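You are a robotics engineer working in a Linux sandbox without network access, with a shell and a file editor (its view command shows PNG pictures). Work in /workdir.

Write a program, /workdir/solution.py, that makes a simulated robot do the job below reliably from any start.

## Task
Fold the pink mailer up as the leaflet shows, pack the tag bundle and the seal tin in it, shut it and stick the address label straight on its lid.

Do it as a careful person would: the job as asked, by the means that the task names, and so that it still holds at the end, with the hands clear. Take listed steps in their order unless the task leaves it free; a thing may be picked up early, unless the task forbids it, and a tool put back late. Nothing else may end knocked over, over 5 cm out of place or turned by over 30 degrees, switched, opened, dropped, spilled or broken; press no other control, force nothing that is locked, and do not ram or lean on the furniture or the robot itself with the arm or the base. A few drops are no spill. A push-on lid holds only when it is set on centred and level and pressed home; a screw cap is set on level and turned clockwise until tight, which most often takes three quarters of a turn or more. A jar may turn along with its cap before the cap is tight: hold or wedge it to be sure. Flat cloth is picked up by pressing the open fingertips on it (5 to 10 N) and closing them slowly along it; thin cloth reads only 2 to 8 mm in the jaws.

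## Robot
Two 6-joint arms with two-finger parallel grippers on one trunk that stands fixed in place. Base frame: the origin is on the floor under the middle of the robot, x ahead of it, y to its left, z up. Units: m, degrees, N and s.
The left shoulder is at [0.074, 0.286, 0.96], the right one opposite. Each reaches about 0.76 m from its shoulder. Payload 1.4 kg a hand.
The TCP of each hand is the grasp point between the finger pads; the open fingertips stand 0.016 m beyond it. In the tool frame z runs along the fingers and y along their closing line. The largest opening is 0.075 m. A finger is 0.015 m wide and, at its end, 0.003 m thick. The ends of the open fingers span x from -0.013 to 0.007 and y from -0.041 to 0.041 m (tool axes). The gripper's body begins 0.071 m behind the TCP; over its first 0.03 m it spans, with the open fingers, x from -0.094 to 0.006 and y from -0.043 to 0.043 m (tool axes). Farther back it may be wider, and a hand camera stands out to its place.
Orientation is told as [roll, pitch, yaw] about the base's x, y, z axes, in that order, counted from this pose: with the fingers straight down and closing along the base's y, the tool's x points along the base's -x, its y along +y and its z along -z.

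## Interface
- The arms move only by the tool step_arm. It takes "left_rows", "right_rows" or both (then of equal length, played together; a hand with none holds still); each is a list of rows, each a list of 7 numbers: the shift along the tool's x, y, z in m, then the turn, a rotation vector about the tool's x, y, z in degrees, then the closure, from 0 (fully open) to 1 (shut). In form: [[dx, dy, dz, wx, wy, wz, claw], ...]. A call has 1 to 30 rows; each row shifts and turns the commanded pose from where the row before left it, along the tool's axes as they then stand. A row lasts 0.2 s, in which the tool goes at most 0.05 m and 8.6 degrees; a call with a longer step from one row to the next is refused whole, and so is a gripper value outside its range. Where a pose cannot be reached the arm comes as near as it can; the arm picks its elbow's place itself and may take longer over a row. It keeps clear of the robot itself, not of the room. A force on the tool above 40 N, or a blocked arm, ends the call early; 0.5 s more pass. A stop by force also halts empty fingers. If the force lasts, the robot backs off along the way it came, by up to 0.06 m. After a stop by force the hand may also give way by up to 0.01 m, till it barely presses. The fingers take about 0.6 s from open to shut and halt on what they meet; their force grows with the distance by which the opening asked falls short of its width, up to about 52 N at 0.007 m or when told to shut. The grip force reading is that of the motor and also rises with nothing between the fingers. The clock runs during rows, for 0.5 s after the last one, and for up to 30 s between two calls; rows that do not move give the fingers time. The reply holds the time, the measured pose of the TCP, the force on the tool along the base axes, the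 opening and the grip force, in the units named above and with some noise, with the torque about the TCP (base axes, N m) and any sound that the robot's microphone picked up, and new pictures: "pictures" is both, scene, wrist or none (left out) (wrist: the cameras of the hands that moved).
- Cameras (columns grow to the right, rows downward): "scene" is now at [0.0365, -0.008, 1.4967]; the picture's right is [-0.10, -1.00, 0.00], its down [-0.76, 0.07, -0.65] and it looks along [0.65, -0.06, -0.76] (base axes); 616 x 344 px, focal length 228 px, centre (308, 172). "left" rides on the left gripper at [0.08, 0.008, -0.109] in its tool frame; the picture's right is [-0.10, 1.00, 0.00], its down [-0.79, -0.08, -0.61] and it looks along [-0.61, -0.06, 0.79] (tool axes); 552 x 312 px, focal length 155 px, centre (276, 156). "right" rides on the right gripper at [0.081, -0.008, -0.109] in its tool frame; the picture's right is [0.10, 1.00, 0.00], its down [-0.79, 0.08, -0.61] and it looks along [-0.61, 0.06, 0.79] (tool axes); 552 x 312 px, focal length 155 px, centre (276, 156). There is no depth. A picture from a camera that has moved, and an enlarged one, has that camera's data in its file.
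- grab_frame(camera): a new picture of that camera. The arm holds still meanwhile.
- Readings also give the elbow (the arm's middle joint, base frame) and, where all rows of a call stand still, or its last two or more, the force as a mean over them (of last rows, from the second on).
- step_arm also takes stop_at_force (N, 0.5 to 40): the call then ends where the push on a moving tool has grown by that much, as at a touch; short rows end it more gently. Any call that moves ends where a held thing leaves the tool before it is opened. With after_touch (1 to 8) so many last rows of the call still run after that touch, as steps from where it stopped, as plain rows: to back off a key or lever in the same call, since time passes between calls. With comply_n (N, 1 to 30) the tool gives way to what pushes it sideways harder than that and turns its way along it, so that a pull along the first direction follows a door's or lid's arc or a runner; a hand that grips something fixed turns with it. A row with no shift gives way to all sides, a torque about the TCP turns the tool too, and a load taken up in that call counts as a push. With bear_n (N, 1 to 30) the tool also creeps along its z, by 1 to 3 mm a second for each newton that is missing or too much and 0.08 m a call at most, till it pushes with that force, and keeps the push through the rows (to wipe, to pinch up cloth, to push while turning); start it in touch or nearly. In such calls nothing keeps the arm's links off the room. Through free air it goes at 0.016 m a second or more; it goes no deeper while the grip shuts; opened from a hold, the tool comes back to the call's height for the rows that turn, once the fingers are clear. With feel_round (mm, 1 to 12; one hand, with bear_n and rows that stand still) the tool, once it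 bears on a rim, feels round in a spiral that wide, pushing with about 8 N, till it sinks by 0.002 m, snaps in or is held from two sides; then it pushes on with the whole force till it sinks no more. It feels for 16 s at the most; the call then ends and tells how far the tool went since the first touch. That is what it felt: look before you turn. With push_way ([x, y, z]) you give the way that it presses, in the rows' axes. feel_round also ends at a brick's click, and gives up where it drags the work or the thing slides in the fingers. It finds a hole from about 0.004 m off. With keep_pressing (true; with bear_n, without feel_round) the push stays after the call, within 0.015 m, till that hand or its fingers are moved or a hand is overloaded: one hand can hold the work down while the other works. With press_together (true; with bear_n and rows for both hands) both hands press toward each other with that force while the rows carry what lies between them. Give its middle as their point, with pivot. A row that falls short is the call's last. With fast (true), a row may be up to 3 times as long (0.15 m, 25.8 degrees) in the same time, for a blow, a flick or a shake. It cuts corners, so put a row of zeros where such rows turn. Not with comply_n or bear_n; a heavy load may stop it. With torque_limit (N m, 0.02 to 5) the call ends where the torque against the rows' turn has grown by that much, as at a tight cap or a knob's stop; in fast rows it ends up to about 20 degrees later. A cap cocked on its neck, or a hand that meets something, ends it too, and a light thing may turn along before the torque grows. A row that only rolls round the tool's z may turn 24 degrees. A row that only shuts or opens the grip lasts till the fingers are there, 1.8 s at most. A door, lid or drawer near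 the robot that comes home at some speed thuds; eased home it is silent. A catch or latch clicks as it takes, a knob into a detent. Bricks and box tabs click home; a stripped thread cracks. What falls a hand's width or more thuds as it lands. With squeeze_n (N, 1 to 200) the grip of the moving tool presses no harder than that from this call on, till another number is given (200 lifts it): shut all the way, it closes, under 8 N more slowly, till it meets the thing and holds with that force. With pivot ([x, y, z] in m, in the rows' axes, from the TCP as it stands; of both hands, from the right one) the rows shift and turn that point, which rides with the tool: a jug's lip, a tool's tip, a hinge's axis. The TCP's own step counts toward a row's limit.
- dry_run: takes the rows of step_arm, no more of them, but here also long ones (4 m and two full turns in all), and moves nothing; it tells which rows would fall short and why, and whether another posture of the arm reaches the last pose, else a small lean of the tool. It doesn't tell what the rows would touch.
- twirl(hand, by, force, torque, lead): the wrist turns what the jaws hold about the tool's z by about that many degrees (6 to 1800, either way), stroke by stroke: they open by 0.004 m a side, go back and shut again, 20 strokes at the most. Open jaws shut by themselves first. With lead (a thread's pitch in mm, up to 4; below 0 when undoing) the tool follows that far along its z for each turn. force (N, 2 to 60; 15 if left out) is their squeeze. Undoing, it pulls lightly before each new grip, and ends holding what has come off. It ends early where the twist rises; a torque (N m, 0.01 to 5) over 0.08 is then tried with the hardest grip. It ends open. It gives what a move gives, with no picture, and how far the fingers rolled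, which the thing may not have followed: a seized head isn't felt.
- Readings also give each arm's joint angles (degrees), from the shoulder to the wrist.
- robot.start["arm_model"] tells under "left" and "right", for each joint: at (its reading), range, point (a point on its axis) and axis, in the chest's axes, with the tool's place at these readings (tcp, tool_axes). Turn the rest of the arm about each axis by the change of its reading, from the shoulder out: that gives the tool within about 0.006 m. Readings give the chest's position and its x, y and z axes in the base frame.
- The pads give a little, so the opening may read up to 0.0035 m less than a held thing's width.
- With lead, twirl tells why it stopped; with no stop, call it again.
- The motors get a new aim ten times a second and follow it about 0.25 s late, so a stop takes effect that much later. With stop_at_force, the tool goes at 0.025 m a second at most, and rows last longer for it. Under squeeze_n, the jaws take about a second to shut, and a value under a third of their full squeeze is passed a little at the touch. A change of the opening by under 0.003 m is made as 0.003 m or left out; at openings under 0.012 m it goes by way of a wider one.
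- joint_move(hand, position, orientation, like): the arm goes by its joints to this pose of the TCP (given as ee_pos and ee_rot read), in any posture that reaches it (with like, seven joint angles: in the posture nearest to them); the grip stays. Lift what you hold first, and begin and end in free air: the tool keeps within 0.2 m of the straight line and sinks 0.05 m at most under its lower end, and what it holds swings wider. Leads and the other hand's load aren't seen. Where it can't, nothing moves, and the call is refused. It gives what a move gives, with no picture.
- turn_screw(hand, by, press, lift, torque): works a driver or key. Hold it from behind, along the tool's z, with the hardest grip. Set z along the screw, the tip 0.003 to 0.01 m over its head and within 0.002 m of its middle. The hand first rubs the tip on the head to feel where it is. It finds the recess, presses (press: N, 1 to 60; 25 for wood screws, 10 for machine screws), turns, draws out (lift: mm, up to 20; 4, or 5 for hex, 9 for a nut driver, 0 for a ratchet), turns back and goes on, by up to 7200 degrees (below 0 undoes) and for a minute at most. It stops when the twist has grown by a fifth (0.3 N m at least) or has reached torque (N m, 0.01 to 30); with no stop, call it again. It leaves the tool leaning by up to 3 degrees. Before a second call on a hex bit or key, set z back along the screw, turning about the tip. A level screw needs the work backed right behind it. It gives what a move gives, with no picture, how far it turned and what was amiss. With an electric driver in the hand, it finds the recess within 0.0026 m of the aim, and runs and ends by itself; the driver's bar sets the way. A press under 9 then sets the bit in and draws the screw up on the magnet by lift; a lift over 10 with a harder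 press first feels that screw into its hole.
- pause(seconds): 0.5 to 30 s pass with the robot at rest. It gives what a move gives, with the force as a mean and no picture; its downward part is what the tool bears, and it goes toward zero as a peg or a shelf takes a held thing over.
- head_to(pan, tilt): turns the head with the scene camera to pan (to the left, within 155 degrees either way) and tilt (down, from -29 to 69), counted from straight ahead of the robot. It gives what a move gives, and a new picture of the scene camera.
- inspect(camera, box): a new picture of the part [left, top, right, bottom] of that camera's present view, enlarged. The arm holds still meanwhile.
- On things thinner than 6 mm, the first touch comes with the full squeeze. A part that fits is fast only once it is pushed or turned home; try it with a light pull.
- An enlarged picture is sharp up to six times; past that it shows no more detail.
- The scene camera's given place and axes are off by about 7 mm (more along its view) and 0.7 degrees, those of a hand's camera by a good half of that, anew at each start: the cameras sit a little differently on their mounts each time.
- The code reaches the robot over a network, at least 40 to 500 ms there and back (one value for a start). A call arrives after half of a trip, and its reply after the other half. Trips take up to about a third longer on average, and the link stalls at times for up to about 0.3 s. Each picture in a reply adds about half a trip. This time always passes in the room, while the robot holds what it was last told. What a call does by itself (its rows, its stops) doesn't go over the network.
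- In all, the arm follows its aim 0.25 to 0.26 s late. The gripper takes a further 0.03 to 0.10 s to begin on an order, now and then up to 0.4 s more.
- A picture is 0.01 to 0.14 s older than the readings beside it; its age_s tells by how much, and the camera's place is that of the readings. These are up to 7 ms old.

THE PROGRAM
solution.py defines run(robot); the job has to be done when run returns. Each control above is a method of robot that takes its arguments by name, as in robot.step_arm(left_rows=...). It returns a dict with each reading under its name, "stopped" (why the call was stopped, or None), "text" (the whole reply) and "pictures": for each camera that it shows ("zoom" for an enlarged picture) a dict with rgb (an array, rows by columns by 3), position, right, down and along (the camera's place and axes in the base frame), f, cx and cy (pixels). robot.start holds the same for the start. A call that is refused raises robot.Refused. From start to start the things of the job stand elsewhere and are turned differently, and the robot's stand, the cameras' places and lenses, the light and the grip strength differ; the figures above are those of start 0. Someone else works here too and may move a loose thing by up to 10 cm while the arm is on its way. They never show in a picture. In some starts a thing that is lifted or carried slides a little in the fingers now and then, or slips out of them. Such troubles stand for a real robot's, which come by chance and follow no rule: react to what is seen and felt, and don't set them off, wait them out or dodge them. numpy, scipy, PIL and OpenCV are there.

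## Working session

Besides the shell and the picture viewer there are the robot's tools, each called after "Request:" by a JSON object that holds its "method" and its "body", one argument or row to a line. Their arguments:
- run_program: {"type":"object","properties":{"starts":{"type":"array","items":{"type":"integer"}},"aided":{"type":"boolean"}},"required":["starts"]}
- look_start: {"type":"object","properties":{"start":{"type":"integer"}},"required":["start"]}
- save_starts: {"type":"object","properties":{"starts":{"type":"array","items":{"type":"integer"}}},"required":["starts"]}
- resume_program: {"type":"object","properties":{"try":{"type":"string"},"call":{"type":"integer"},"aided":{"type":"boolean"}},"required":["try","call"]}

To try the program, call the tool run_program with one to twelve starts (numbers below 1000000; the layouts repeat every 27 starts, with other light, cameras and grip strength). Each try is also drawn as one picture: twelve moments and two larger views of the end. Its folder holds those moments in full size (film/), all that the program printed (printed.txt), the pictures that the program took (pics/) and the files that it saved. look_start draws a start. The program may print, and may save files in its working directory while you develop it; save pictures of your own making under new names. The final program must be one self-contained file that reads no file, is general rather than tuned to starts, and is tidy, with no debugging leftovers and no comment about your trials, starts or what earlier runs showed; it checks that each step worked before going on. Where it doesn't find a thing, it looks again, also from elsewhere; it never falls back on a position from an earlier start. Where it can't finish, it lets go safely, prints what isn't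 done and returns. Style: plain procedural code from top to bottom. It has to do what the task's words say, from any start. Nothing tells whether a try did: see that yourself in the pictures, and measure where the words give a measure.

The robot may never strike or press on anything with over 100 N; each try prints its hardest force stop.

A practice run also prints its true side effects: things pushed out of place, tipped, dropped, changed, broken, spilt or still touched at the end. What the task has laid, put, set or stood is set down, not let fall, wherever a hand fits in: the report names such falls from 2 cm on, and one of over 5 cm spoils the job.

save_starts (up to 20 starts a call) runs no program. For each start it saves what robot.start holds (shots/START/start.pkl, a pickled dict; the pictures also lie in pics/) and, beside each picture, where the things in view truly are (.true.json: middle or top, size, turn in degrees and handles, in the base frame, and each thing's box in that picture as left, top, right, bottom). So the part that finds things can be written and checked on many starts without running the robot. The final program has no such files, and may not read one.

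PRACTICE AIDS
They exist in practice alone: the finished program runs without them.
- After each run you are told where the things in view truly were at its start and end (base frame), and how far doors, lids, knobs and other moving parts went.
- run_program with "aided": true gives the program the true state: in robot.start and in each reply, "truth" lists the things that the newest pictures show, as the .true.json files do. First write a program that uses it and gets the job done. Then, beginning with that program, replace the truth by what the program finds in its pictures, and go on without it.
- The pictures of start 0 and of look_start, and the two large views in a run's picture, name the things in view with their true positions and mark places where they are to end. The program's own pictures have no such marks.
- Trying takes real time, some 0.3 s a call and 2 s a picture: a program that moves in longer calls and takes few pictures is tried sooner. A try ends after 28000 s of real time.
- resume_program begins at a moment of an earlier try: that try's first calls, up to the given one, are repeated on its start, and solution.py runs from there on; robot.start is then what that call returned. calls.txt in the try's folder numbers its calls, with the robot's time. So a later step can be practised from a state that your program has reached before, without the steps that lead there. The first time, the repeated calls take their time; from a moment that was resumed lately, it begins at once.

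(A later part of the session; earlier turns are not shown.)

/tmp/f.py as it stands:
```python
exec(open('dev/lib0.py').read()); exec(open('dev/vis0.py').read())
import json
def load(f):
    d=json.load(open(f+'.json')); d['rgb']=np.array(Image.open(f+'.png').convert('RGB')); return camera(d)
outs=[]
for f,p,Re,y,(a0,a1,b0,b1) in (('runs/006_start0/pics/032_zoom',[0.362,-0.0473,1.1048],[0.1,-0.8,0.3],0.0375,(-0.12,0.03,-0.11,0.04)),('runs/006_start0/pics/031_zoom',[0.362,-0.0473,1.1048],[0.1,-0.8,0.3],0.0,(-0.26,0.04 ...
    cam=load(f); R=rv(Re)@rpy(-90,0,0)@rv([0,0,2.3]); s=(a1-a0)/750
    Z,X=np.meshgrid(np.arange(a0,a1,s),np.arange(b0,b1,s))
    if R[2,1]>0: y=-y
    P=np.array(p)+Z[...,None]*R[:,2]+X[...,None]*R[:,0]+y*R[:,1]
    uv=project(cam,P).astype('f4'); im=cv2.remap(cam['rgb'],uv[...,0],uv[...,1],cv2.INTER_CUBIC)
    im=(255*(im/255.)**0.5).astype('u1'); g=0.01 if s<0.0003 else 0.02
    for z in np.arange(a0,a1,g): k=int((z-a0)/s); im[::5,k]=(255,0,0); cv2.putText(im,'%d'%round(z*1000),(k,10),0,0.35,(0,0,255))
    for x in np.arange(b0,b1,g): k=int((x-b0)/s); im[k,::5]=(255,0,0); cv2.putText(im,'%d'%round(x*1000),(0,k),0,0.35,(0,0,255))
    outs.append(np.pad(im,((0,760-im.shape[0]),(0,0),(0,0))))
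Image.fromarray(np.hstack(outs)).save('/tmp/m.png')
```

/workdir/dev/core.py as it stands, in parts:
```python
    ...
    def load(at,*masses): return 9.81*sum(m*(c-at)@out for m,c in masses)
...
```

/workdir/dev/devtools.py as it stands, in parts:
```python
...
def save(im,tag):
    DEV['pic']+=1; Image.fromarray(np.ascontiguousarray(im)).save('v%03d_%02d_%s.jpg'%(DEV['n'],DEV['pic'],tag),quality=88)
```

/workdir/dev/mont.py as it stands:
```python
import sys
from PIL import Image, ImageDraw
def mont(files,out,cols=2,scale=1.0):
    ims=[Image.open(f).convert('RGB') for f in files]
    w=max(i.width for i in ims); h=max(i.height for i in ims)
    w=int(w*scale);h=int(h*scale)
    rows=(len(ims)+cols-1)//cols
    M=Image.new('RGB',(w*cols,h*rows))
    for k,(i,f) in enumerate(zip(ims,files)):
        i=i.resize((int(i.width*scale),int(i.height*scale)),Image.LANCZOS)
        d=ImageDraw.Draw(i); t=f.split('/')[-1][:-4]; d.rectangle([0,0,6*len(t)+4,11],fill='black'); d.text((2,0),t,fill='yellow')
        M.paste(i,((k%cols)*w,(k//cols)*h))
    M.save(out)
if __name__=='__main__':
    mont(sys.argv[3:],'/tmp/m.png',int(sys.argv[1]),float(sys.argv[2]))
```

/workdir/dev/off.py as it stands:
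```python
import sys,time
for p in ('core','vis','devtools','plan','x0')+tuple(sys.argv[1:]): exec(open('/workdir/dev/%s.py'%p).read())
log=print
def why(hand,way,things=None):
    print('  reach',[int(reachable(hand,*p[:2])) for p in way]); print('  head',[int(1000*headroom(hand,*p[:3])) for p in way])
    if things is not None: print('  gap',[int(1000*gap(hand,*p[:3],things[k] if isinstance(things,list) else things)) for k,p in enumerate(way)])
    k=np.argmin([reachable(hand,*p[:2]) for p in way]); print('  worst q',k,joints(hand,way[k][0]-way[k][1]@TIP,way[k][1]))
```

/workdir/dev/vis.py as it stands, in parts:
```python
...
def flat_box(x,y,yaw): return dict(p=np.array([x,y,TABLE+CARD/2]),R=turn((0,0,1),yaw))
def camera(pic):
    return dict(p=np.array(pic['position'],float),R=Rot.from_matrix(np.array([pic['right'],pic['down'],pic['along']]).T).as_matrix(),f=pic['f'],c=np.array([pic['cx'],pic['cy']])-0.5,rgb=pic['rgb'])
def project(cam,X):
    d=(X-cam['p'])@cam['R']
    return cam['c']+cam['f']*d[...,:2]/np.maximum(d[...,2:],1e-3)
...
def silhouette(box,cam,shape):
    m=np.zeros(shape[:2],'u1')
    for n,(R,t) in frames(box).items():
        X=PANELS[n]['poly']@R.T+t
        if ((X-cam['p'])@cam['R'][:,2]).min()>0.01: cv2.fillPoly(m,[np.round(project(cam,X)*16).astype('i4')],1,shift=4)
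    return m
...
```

View /tmp/m.png

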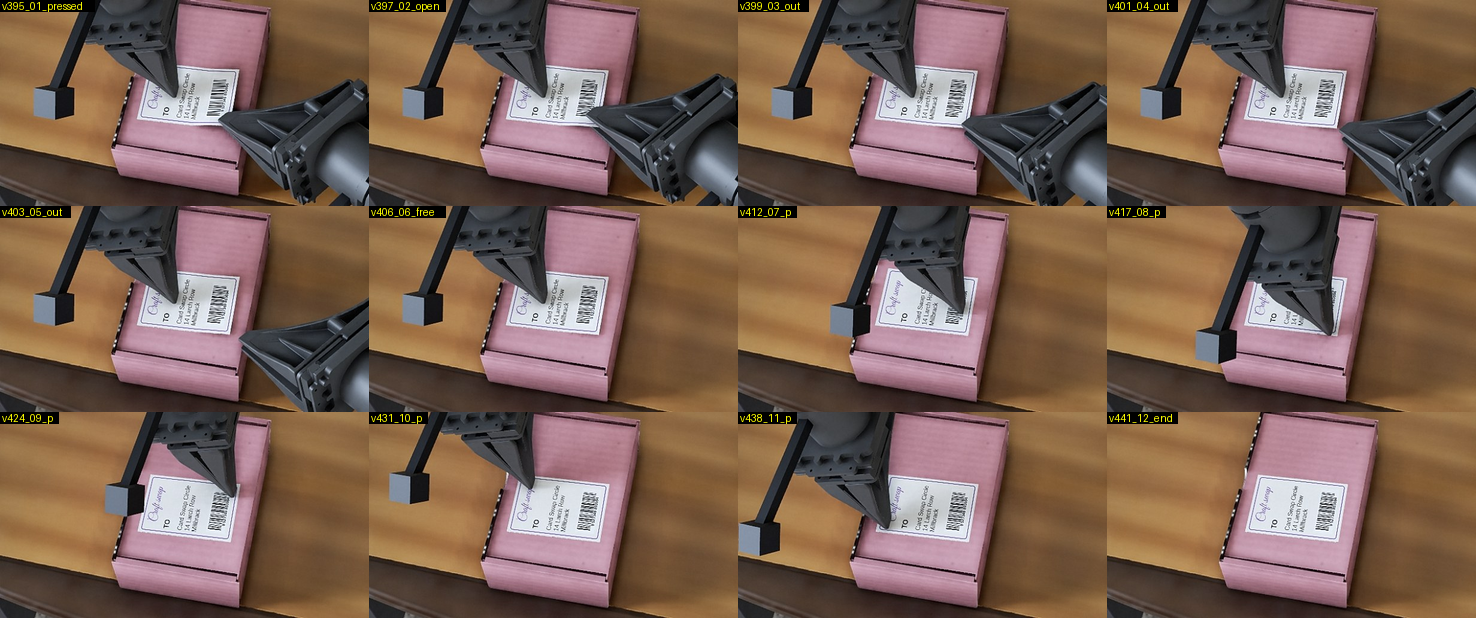

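```bash
cd /workdir; for f in cal1 cal2 cal3; do echo "#### $f"; cat dev/$f.py; done; sed -n '/def run/,$p' runs/007_start0/solution.py; cat runs/007_start0/log.txt 2>/dev/null | head -20; head -c 1500 runs/007_start0/printed.txt; ls runs | tr '\n' ' '; du -sh runs; df -h /workdir | tail -1
```

```text
#### cal1
import sys
exec(open('dev/lib0.py').read()); exec(open('dev/vis0.py').read())
for st in (0,25,11):
    C=pickle.load(open(f'runs/007_start{st}/cal.pkl','rb')); m=C['T']['pink mailer']; box=flat_box(*m['centre'][:2],m['yaw'])
    out=[];ims=[]
    for d in C['D']:
        h=d['h']; cam=camera(d['r']['pictures'][h]); cam['pink'],cam['wood']=classes(cam['rgb']); p,R=pose(d['r'],h)
        t=time.time()
        x,info=fit(lambda x:(box,[moved(cam,x,p)]),np.zeros(6),[.01]*3+[4]*3,[20,20,12,8,4,3,3])
        c2=moved(cam,x,p); out.append(dict(h=h,x=x,n=info['n'],sd=info['sd'],r={k:v for k,v in d['r'].items() if k not in('pictures','truth')},qp=d['qp'],cmd=d['cmd'],cam={k:cam[k] for k in 'pR'},cam2={k:c2[k] for k in 'pR'}))
        if st==0: print(h,(x[:3]*1000).round(1),x[3:].round(1),info['n'],info['tried'],round(info['rms'],2),(info['sd']*[1e3,1e3,1e3,1,1,1]).round(1),round(time.time()-t,2))
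        ims.append(draw(box,c2,info['M'][0],1))
    pickle.dump(dict(out=out,model=C['start']['arm_model']),open(f'/tmp/cal{st}.pkl','wb'))
    if st==0: Image.fromarray(np.vstack([np.hstack(ims[k:k+3]) for k in (0,3,30,33)])).save('/tmp/m.png')
#### cal2
exec(open('dev/lib0.py').read())
JI=[0,1,3,4,5,6]
def feats(h,o):
    q=o['r'][h+'_joint angles']; P,R,ax,pt=fk(h,q,True); p,Rt=pose(o['r'],h)
    J=np.vstack([np.cross(ax,p-pt).T*1000*np.pi/180,ax.T])[:,JI]
    ms=[(1.2,(pt[1]+pt[3])/2,1),(1.0,(pt[3]+pt[4])/2,3),(0.4,pt[5],4),(0.4,pt[6],5),(0.7,p+Rt@[-0.04,0,-0.1],6)]
    tau=np.array([sum(np.cross(c-pt[j],[0,0,-9.81*m])@ax[j] for m,c,k in ms if k>=j) for j in JI])
    dq=np.sign(np.array(q)-o['qp'])[JI]
    M=np.zeros((6,6)); M[:3,:3]=Rt; M[3:,3:]=Rt
    return J,tau,dq,M,p
for st in (0,25,11):
    C=pickle.load(open(f'/tmp/cal{st}.pkl','rb')); G['model']=C['model']
    for h in HANDS:
        O=[o for o in C['out'] if o['h']==h and o['n']>100]
        y=np.concatenate([o['x']*[1e3,1e3,1e3,1,1,1] for o in O]); F=[feats(h,o) for o in O]
        w=np.tile([1,1,1,4,4,4],len(O))
        for name in ('off','off+grav','off+sgn','off+grav+sgn','off+grav+dir','all'):
            A=[];pr=[]
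            for J,tau,dq,M,p in F:
                a=[J,M]; pr=[2]*6+[3]*3+[.4]*3
                if 'grav' in name or name=='all': a.append(J*tau); pr+=[1]*6
                if 'sgn' in name or name=='all': a.append(J*np.tanh(tau/0.05)); pr+=[1]*6
                if 'dir' in name or name=='all': a.append(J*dq); pr+=[1]*6
                A.append(np.hstack(a))
            A=np.vstack(A); x=np.linalg.solve(A.T@(A*w[:,None]**2)+np.diag(0.5/np.array(pr)**2),A.T@(y*w**2)); e=(y-A@x).reshape(-1,6)
            print(st,h,name,len(O),'rms',e.std(0).round(2))
        print(x.reshape(-1,6).round(2))
#### cal3
exec(open('dev/lib0.py').read())
from scipy.optimize import least_squares
JI=[0,1,3,4,5,6]
for st in (0,25,11):
    C=pickle.load(open(f'/tmp/cal{st}.pkl','rb')); G['model']=C['model']
    for h in HANDS:
        O=[o for o in C['out'] if o['h']==h]
        E=[];D=[];S=[]
        for o in O:
            q=np.array(o['r'][h+'_joint angles']); P,R=fk(h,q); p,Rt=pose(o['r'],h)
            E.append(np.r_[1000*(p-P),Rot.from_matrix(Rt@R.T).as_rotvec(degrees=True)])
            qc,_=ik(h,o['cmd'][0],o['cmd'][1],q); qr,_=ik(h,p,Rt,q); D.append((qr-qc)[JI]); S.append(np.sign(q-o['qp'])[JI])
        D=np.array(D);S=np.array(S)
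        print(st,h,'fk err',np.mean(E,0).round(2),np.std(E,0).round(2))
        print('    up  ',np.array([np.median(D[S[:,j]>0,j]) for j in range(6)]).round(2),np.array([np.std(D[S[:,j]>0,j]) for j in range(6)]).round(2))
        print('    down',np.array([np.median(D[S[:,j]<0,j]) for j in range(6)]).round(2),np.array([np.std(D[S[:,j]<0,j]) for j in range(6)]).round(2))
for h in HANDS:
    P,R,ax,pt=fk(h,[0,0,0,90,0,90,0],True); print(P,R,ax,pt,sep='\n')
def run(robot):
    init(robot); rng=np.random.default_rng(1); D=[]
    T={t['name']:t for t in robot.start['truth']}; c=np.array(T['pink mailer']['centre'])
    park={'left':([0.25,0.55,0.97],rpy(0,0,0),1),'right':([0.25,-0.45,0.97],rpy(0,0,0),1)}
    go(**park)
    r=robot.head_to(pan=8,tilt=58); S=r['pictures']['scene']; z=zoom('scene',S,c+[0.06,0,0],100)
    for h in HANDS:
        s=1 if h=='left' else -1; n=0; t=0
        while n<30 and t<5000:
            t+=1
            p=c+rng.uniform([-0.12,-0.15,0.07],[0.1,0.15,0.16])
            R=rv([0,0,-s*rng.uniform(-30,90)])@rv([0,-rng.uniform(-15,50),0])@rv([rng.uniform(-25,25),0,0])@R0
            R=R@rv([0,0,rng.uniform(-90,90)])
            cam=p+R@[0.08,0,-0.109]; al=R@[-0.61,0,0.79]; d=c+[0.03,0,0]-cam
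            if d@al/np.linalg.norm(d)<0.8 or cam[2]<0.86: continue
            q=np.array(G['r'][h+'_joint angles']); p0,Rr,_=G['cmd'][h]; ok=True; rg=np.array(G['model'][h]['range'])
            for a in np.linspace(0.2,1,5):
                Ra=Rr@Rot.from_rotvec(a*Rot.from_matrix(Rr.T@R).as_rotvec()).as_matrix()
                q,e=ik(h,p0+a*(p-p0),Ra,q,15)
                m=np.minimum(q-rg[:,0],rg[:,1]-q); m[2]=99
                if e>1e-3 or m.min()<5 or q[3]<25: ok=False;break
            if not ok: continue
            qp=G['r'][h+'_joint angles']
            r=go(**{h:(p,R,n%2)},hold=3,pictures='wrist'); show(h); n+=1
            D.append(dict(h=h,r={k:v for k,v in r.items() if k!='text'},qp=qp,cmd=list(G['cmd'][h])))
        go(**{h:[(G['cmd'][h][0]*[1,1,0]+[0,0,0.95],None,1),park[h]]})
    pickle.dump(dict(D=D,start=robot.start,scene=z,T=T),open('cal.pkl','wb'))
 left t 10.6 pos [0.3974 0.143  0.8239] err [-0.6  4.1  0.4] rerr [0.4 0.1 1. ] F [-3.8, 1.8, -0.1] gap 0.0751 q [ 23.  22.   0. 116.  32.  72. -88.]
 left t 13.6 pos [0.376  0.1112 0.8359] err [1.3 1.2 2.8] rerr [-0.5 -0.5 -0. ] F [-5.2, 2.9, 0.4] gap 0.0 q [ 29.  34.   0.  93.  52.  78. -34.]
 left t 16.1 pos [0.3711 0.1196 0.9075] err [ 1.4  0.  -1.8] rerr [ 0.7  0.2 -0.4] F [3.8, -1.6, 0.5] gap 0.0747 q [ 20.  15.   0. 106.  43.  63. -21.]
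 left t 19.6 pos [0.3451 0.2622 0.8712] err [ 1.8 -2.8  3.8] rerr [-0.5 -0.2 -0.8] F [-0.3, -0.2, 0.9] gap 0.0 q [ 20.   6.   0. 126.  35. 116.  15.]
 left t 22.6 pos [0.4391 0.0574 0.8993] err [0.7 5.4 2.7] rerr [ 0.2 -0.3  0. ] F [-4.6, 2.8, -0.7] gap 0.0751 q [ 33.  28.   0.  88.  46. 103.  65.]
 left t 27.4 pos [0.4655 0.2221 0.8407] err [-0.9 -2.6 -5.7] rerr [-0.3  1.1  0.3] F [3.6, -3.9, -0.9] gap 0.0 q [ 25.  32.   0. 104.  29. 116. -53.]
 left t 30.4 pos [0.3414 0.1205 0.8997] err [ 0.3  1.8 -1.8] rerr [ 1.   0.4 -0.1] F [3.8, -1.1, 0.2] gap 0.0747 q [ 25.   3.   0. 122.  31.  69. -27.]
 left t 32.9 pos [0.3427 0.0978 0.8223] err [-4.6  4.9  0.8] rerr [ 0.   0.7 -0.1] F [-4.0, 2.7, 1.7] gap 0.0 q [ 29.  19.   0. 121.  20.  78.   4.]
 left t 36.1 pos [0.3916 0.1895 0.8779] err [-0.1 -2.1 -1.9] rerr [0.1 0.8 0. ] F [1.8, -2.5, -0.4] gap 0.0747 q [ 29.  -1.   0. 141.   0. 101. -50.]
 left t 39.9 pos [0.3846 0.1368 0.8401] err [ 1.4 -0.3  1.4] rerr [ 0.1 -0.8 -0.5] F [-4.9, 2.1, -1.2] gap 0.0 q [23. 45.  0. 76. 68. 85. 10.]
 left t 002_start1 004_start0 005_start0 006_start0 007_start0 007_start11 007_start25 008_start0 009_start0 010_start0 011_start0 012_start0 013_start0 014_start0 015_start0 016_start0 017_start0 018_start0 019_start0 020_start0 021_start0 022_start0 023_start0 024_start0 025_start0 026_start0 027_start0 028_start0 029_start0 030_start0 031_start0 032_start0 033_start0 034_start0 035_start0 036_start0 037_start0 038_start0 039_start0 040_start0 041_start0 042_start0 043_start0 044_start0 045_start0 046_start0 047_start0 048_start0 049_start0 050_start0 051_start0 052_start0 053_start0 054_start0 055_start0 056_start0 057_start0 058_start0 059_start0 060_start0 061_start0 062_start0 063_start0 064_start0 1021M	runs
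/dev/vda        252G  2.5G   79G   4% /
```

```bash
cd /workdir; python3 dev/mont.py 3 0.8 shots/{1,4,6,8,11,16,17,21,26}/pics/000_scene.png
```

```text
(no output)
```

View /tmp/m.png

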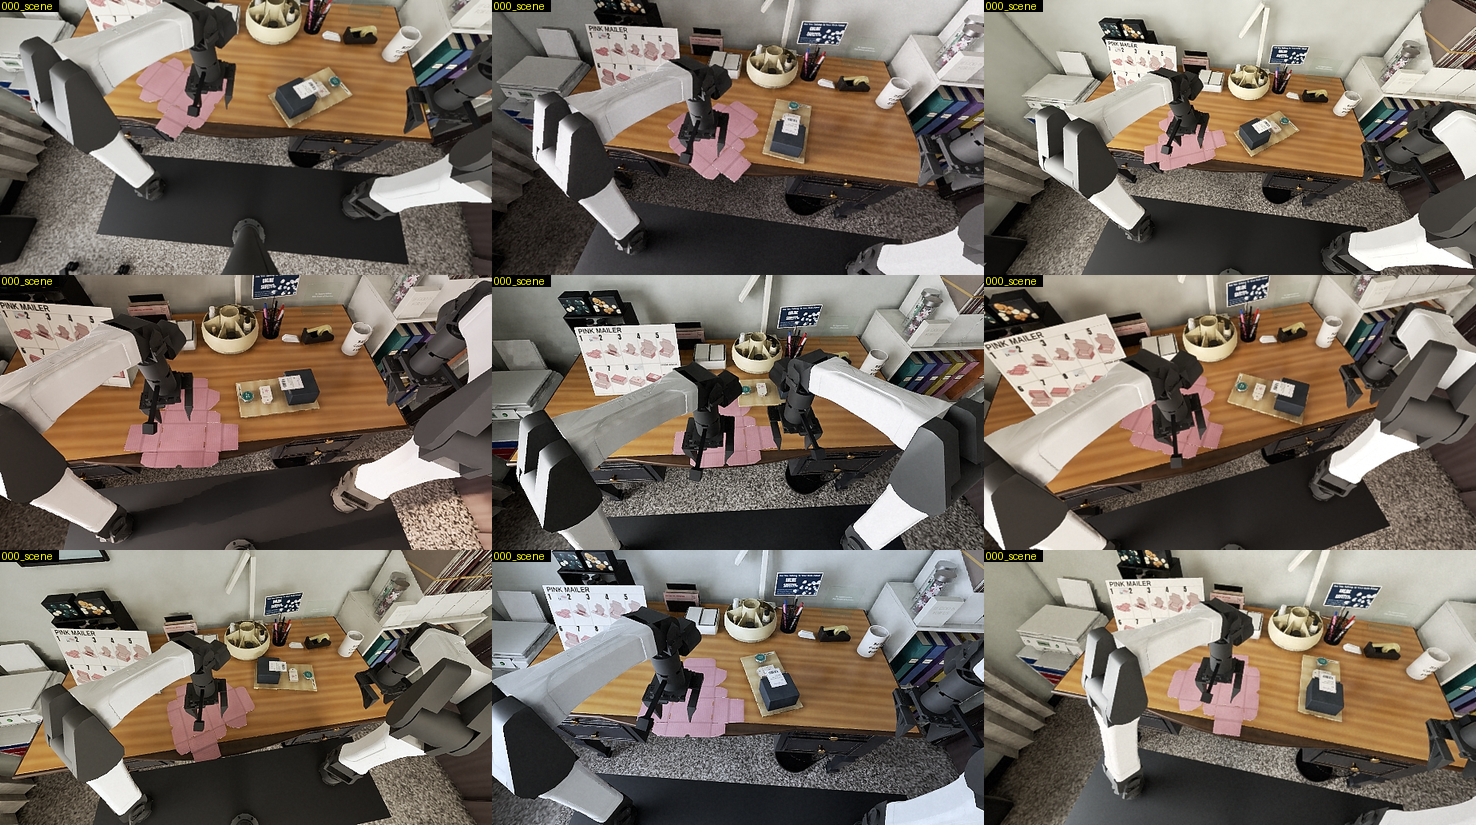

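```bash
cd /workdir; ls runs/*/look*.pkl | wc -l; ls runs/*/look*.pkl | sed 's/runs\///; s/_start0\/look/:/; s/.pkl//' | tr '\n' ' '; python3 - <<'E'
import pickle,glob,numpy as np
from PIL import Image
fs=sorted(glob.glob('runs/*/look*.pkl')); pick=[fs[int(k)] for k in np.linspace(0,len(fs)-1,9)]
ims=[pickle.load(open(f,'rb'))['pic']['rgb'][:,100:520] for f in pick]
Image.fromarray(np.vstack([np.hstack(ims[k:k+3]) for k in (0,3,6)])).save('/tmp/m.png'); print(pick)
E
```

```text
93
022:004_start 022:014_dragged 022:053_front 023:004_start 023:014_dragged 024:015_x 024:023_x 024:031_x 024:039_x 024:047_x 024:055_x 024:063_x 024:071_x 024:079_x 025:025_dragged 025:036_dragged 025:047_dragged 027:004_start 027:011_nudged 027:018_nudged 027:025_nudged 027:064_front 034:010_nudged 034:016_nudged 034:022_nudged 034:055_front 034:062_swing 034:065_swung 034:069_free 035:048_front 035:054_swing 035:057_swung 035:061_free 035:076_back1 035:091_back2 036:205_end 039:004_start 039:011_nudged 039:018_nudged 039:046_free 041:043_free 041:047_shoved 041:052_tipped 043:060_home 043:078_back2 043:096_front2 044:078_front2 044:095_back2 044:111_fearR 044:127_fearL 044:143_bearR 044:159_bearL 045:076_d 045:095_e 045:116_f 045:136_g 045:155_h 046:163_lifted 046:169_down 047:079_d 047:098_e 047:118_f 047:137_g 047:159_down 048:152_h 048:160_up 048:169_down 049:181_up 050:208_k 050:219_down 050:239_m 051:201_k 051:213_down 051:234_m 052:220_k 054:215_k 055:227_down 055:245_m 056:244_locked 056:249_n 056:263_wing 058:283_p 058:291_lid90 058:301_tuck 058:307_r 059:327_rest 059:337_in 059:345_u 059:347_later 060:346_off 060:348_off2 060:351_u 060:353_later ['runs/022_start0/look004_start.pkl', 'runs/024_start0/look063_x.pkl', 'runs/034_start0/look016_nudged.pkl', 'runs/035_start0/look091_back2.pkl',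 'runs/044_start0/look078_front2.pkl', 'runs/046_start0/look163_lifted.pkl', 'runs/050_start0/look219_down.pkl', 'runs/056_start0/look263_wing.pkl', 'runs/060_start0/look353_later.pkl']
```

View /tmp/m.png

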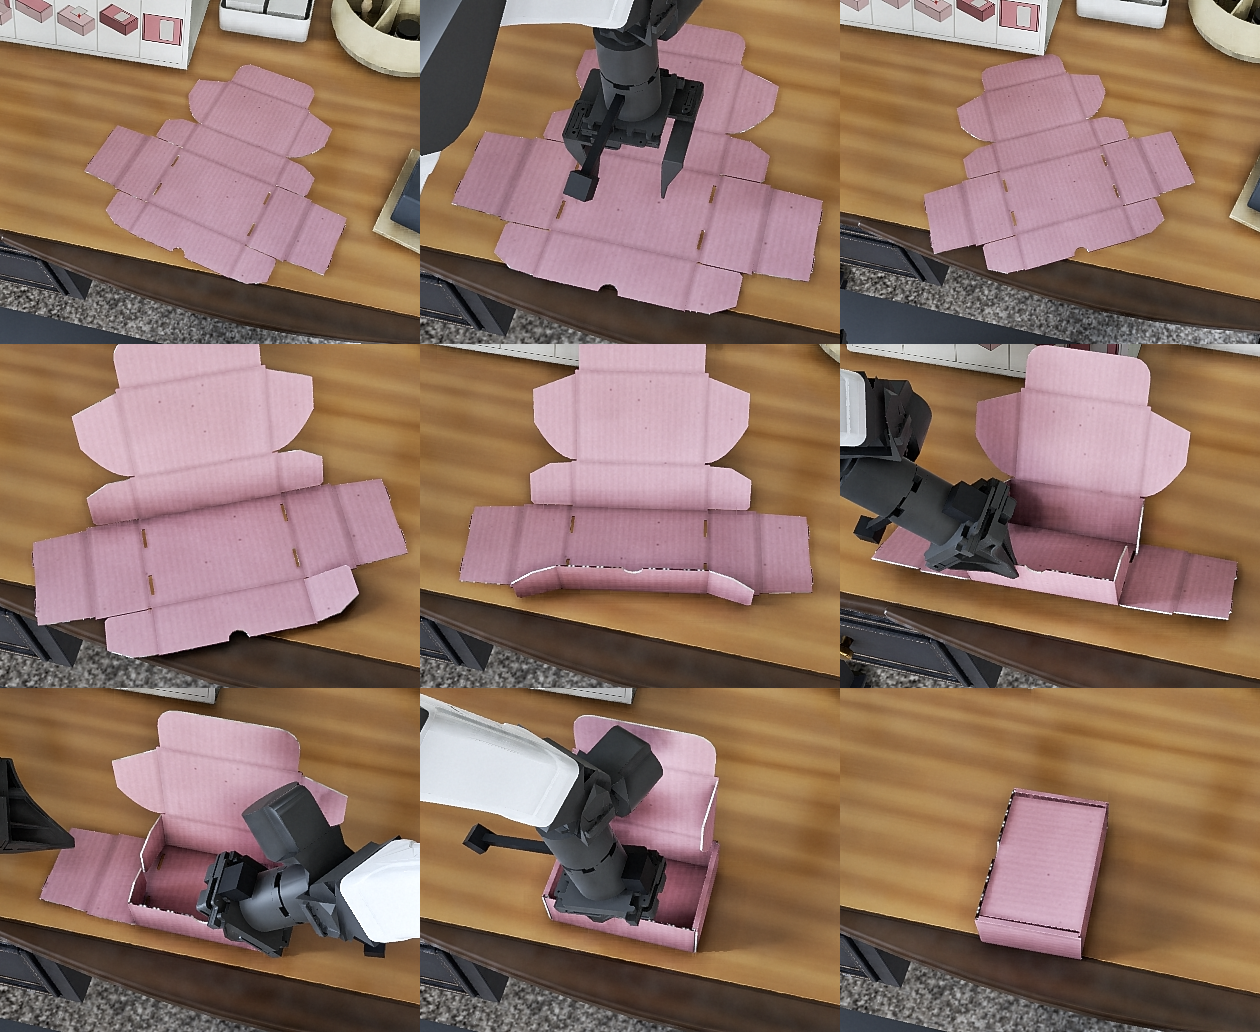

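```bash
cd /workdir; cat > /tmp/a.py <<'E'
exec(open('/workdir/dev/off.py').read())
import json,glob
LAY=pickle.load(open('/tmp/lay.pkl','rb'))
def ch(px):
    r,g,b=px.astype(float).T; return np.array([np.median((r-g)/(r+g+20)),np.median((b-g)/(b+g+20)),np.median(r)/1000])
rows={}
for s in range(29):
    st=pickle.load(open('shots/%d/start.pkl'%s,'rb')); T={}
    for f in glob.glob('/workdir/shots/%d/pics/*.true.json'%s):
        d=json.load(open(f)); d=d['things'] if isinstance(d,dict) and 'things' in d else d
        for t in d: T[t['name']]=t
    m=T['pink mailer']; box=flat_box(*m['centre'][:2],m['yaw'])
    for n,p in st['pictures'].items():
        c=camera(p); sil=silhouette(box,c,c['rgb'].shape); a=c['rgb'].astype(float); sat=(a[...,0]-a[...,1])/(a[...,0]+a[...,1]+20)>0.04
        inn=(cv2.erode(sil,np.ones((7,7)))>0)&sat; out=(cv2.dilate(sil,np.ones((41,41)))>0)&(cv2.dilate(sil,np.ones((21,21)))==0)&sat&(a[...,0]>70)
        if inn.sum()>300 and out.sum()>300: rows.setdefault(n=='scene',[]).append(np.r_[ch(c['rgb'][inn]),ch(c['rgb'][out]),c['f']/1000])
    c=camera(st['pictures']['scene']); L,F,_=LAY[s%27]
    def at(P): 
        u,v=np.round(project(c,P)).astype(int); return c['rgb'][v,u]
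    if s%3==0: print(s,st['chest position'],c['p'],'label',at(L+F@[0.0,0.0,0]),'feeder',at(L+F@[0.04,0.07,0]),'board',at(L+F@[0.065,-0.13,-0.075]),'tin',at(L+F@[0.0,-0.167,-0.058]))
for k,v in rows.items(): v=np.array(v); print(k,len(v)); print(v.min(0),np.median(v,0),v.max(0),sep='\n')
E
python3 /tmp/a.py
```

```text
0 [0.0001, 0.0002, 0.96] [ 0.0365 -0.008   1.4967] label [236 243 248] feeder [49 55 64] board [139 119  87] tin [44 96 99]
3 [0.0001, -0.0001, 0.96] [0.0226 0.0003 1.4756] label [224 220 218] feeder [41 45 52] board [188 163 123] tin [39 84 81]
6 [0.0001, 0.0001, 0.9599] [0.029  0.0098 1.4876] label [245 243 233] feeder [55 44 35] board [182 155 106] tin [76 91 71]
9 [0.0002, -0.0001, 0.9599] [ 0.0114 -0.0174  1.4733] label [224 220 217] feeder [50 55 59] board [174 154 115] tin [ 80 102  96]
12 [0.0, -0.0001, 0.9599] [ 0.0194 -0.0117  1.4785] label [211 215 217] feeder [40 47 53] board [59 60 61] tin [58 73 66]
15 [0.0, 0.0001, 0.9599] [0.0233 0.001  1.4811] label [192 179 165] feeder [47 45 44] board [192 162 114] tin [126  92  57]
18 [0.0001, 0.0, 0.96] [ 0.024  -0.0156  1.4834] label [219 220 205] feeder [44 41 35] board [7 2 0] tin [57 60 59]
21 [0.0002, -0.0, 0.9601] [0.0314 0.0042 1.4898] label [208 218 230] feeder [42 49 60] board [180 170 138] tin [48 96 98]
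24 [-0.0001, 0.0001, 0.9599] [0.03   0.0119 1.4864] label [5 5 0] feeder [59 59 53] board [177 150 103] tin [110 147 133]
27 [0.0001, 0.0001, 0.9601] [ 0.0193 -0.0228  1.481 ] label [169 165 160] feeder [38 40 44] board [117  95  64] tin [54 89 82]
True 29
[ 0.0733 -0.0277  0.138   0.1061 -0.2771  0.13    0.2065]
[ 0.1373  0.0108  0.182   0.1548 -0.2558  0.156   0.2502]
[ 0.1726  0.0618  0.238   0.1871 -0.2     0.204   0.2758]
False 58
[ 0.0537 -0.0333  0.14    0.0732 -0.2681  0.126   0.1551]
[ 0.1301  0.0155  0.193   0.1379 -0.2263  0.1705  0.1551]
[ 0.1856  0.0519  0.243   0.1899 -0.104   0.216   0.1551]
```

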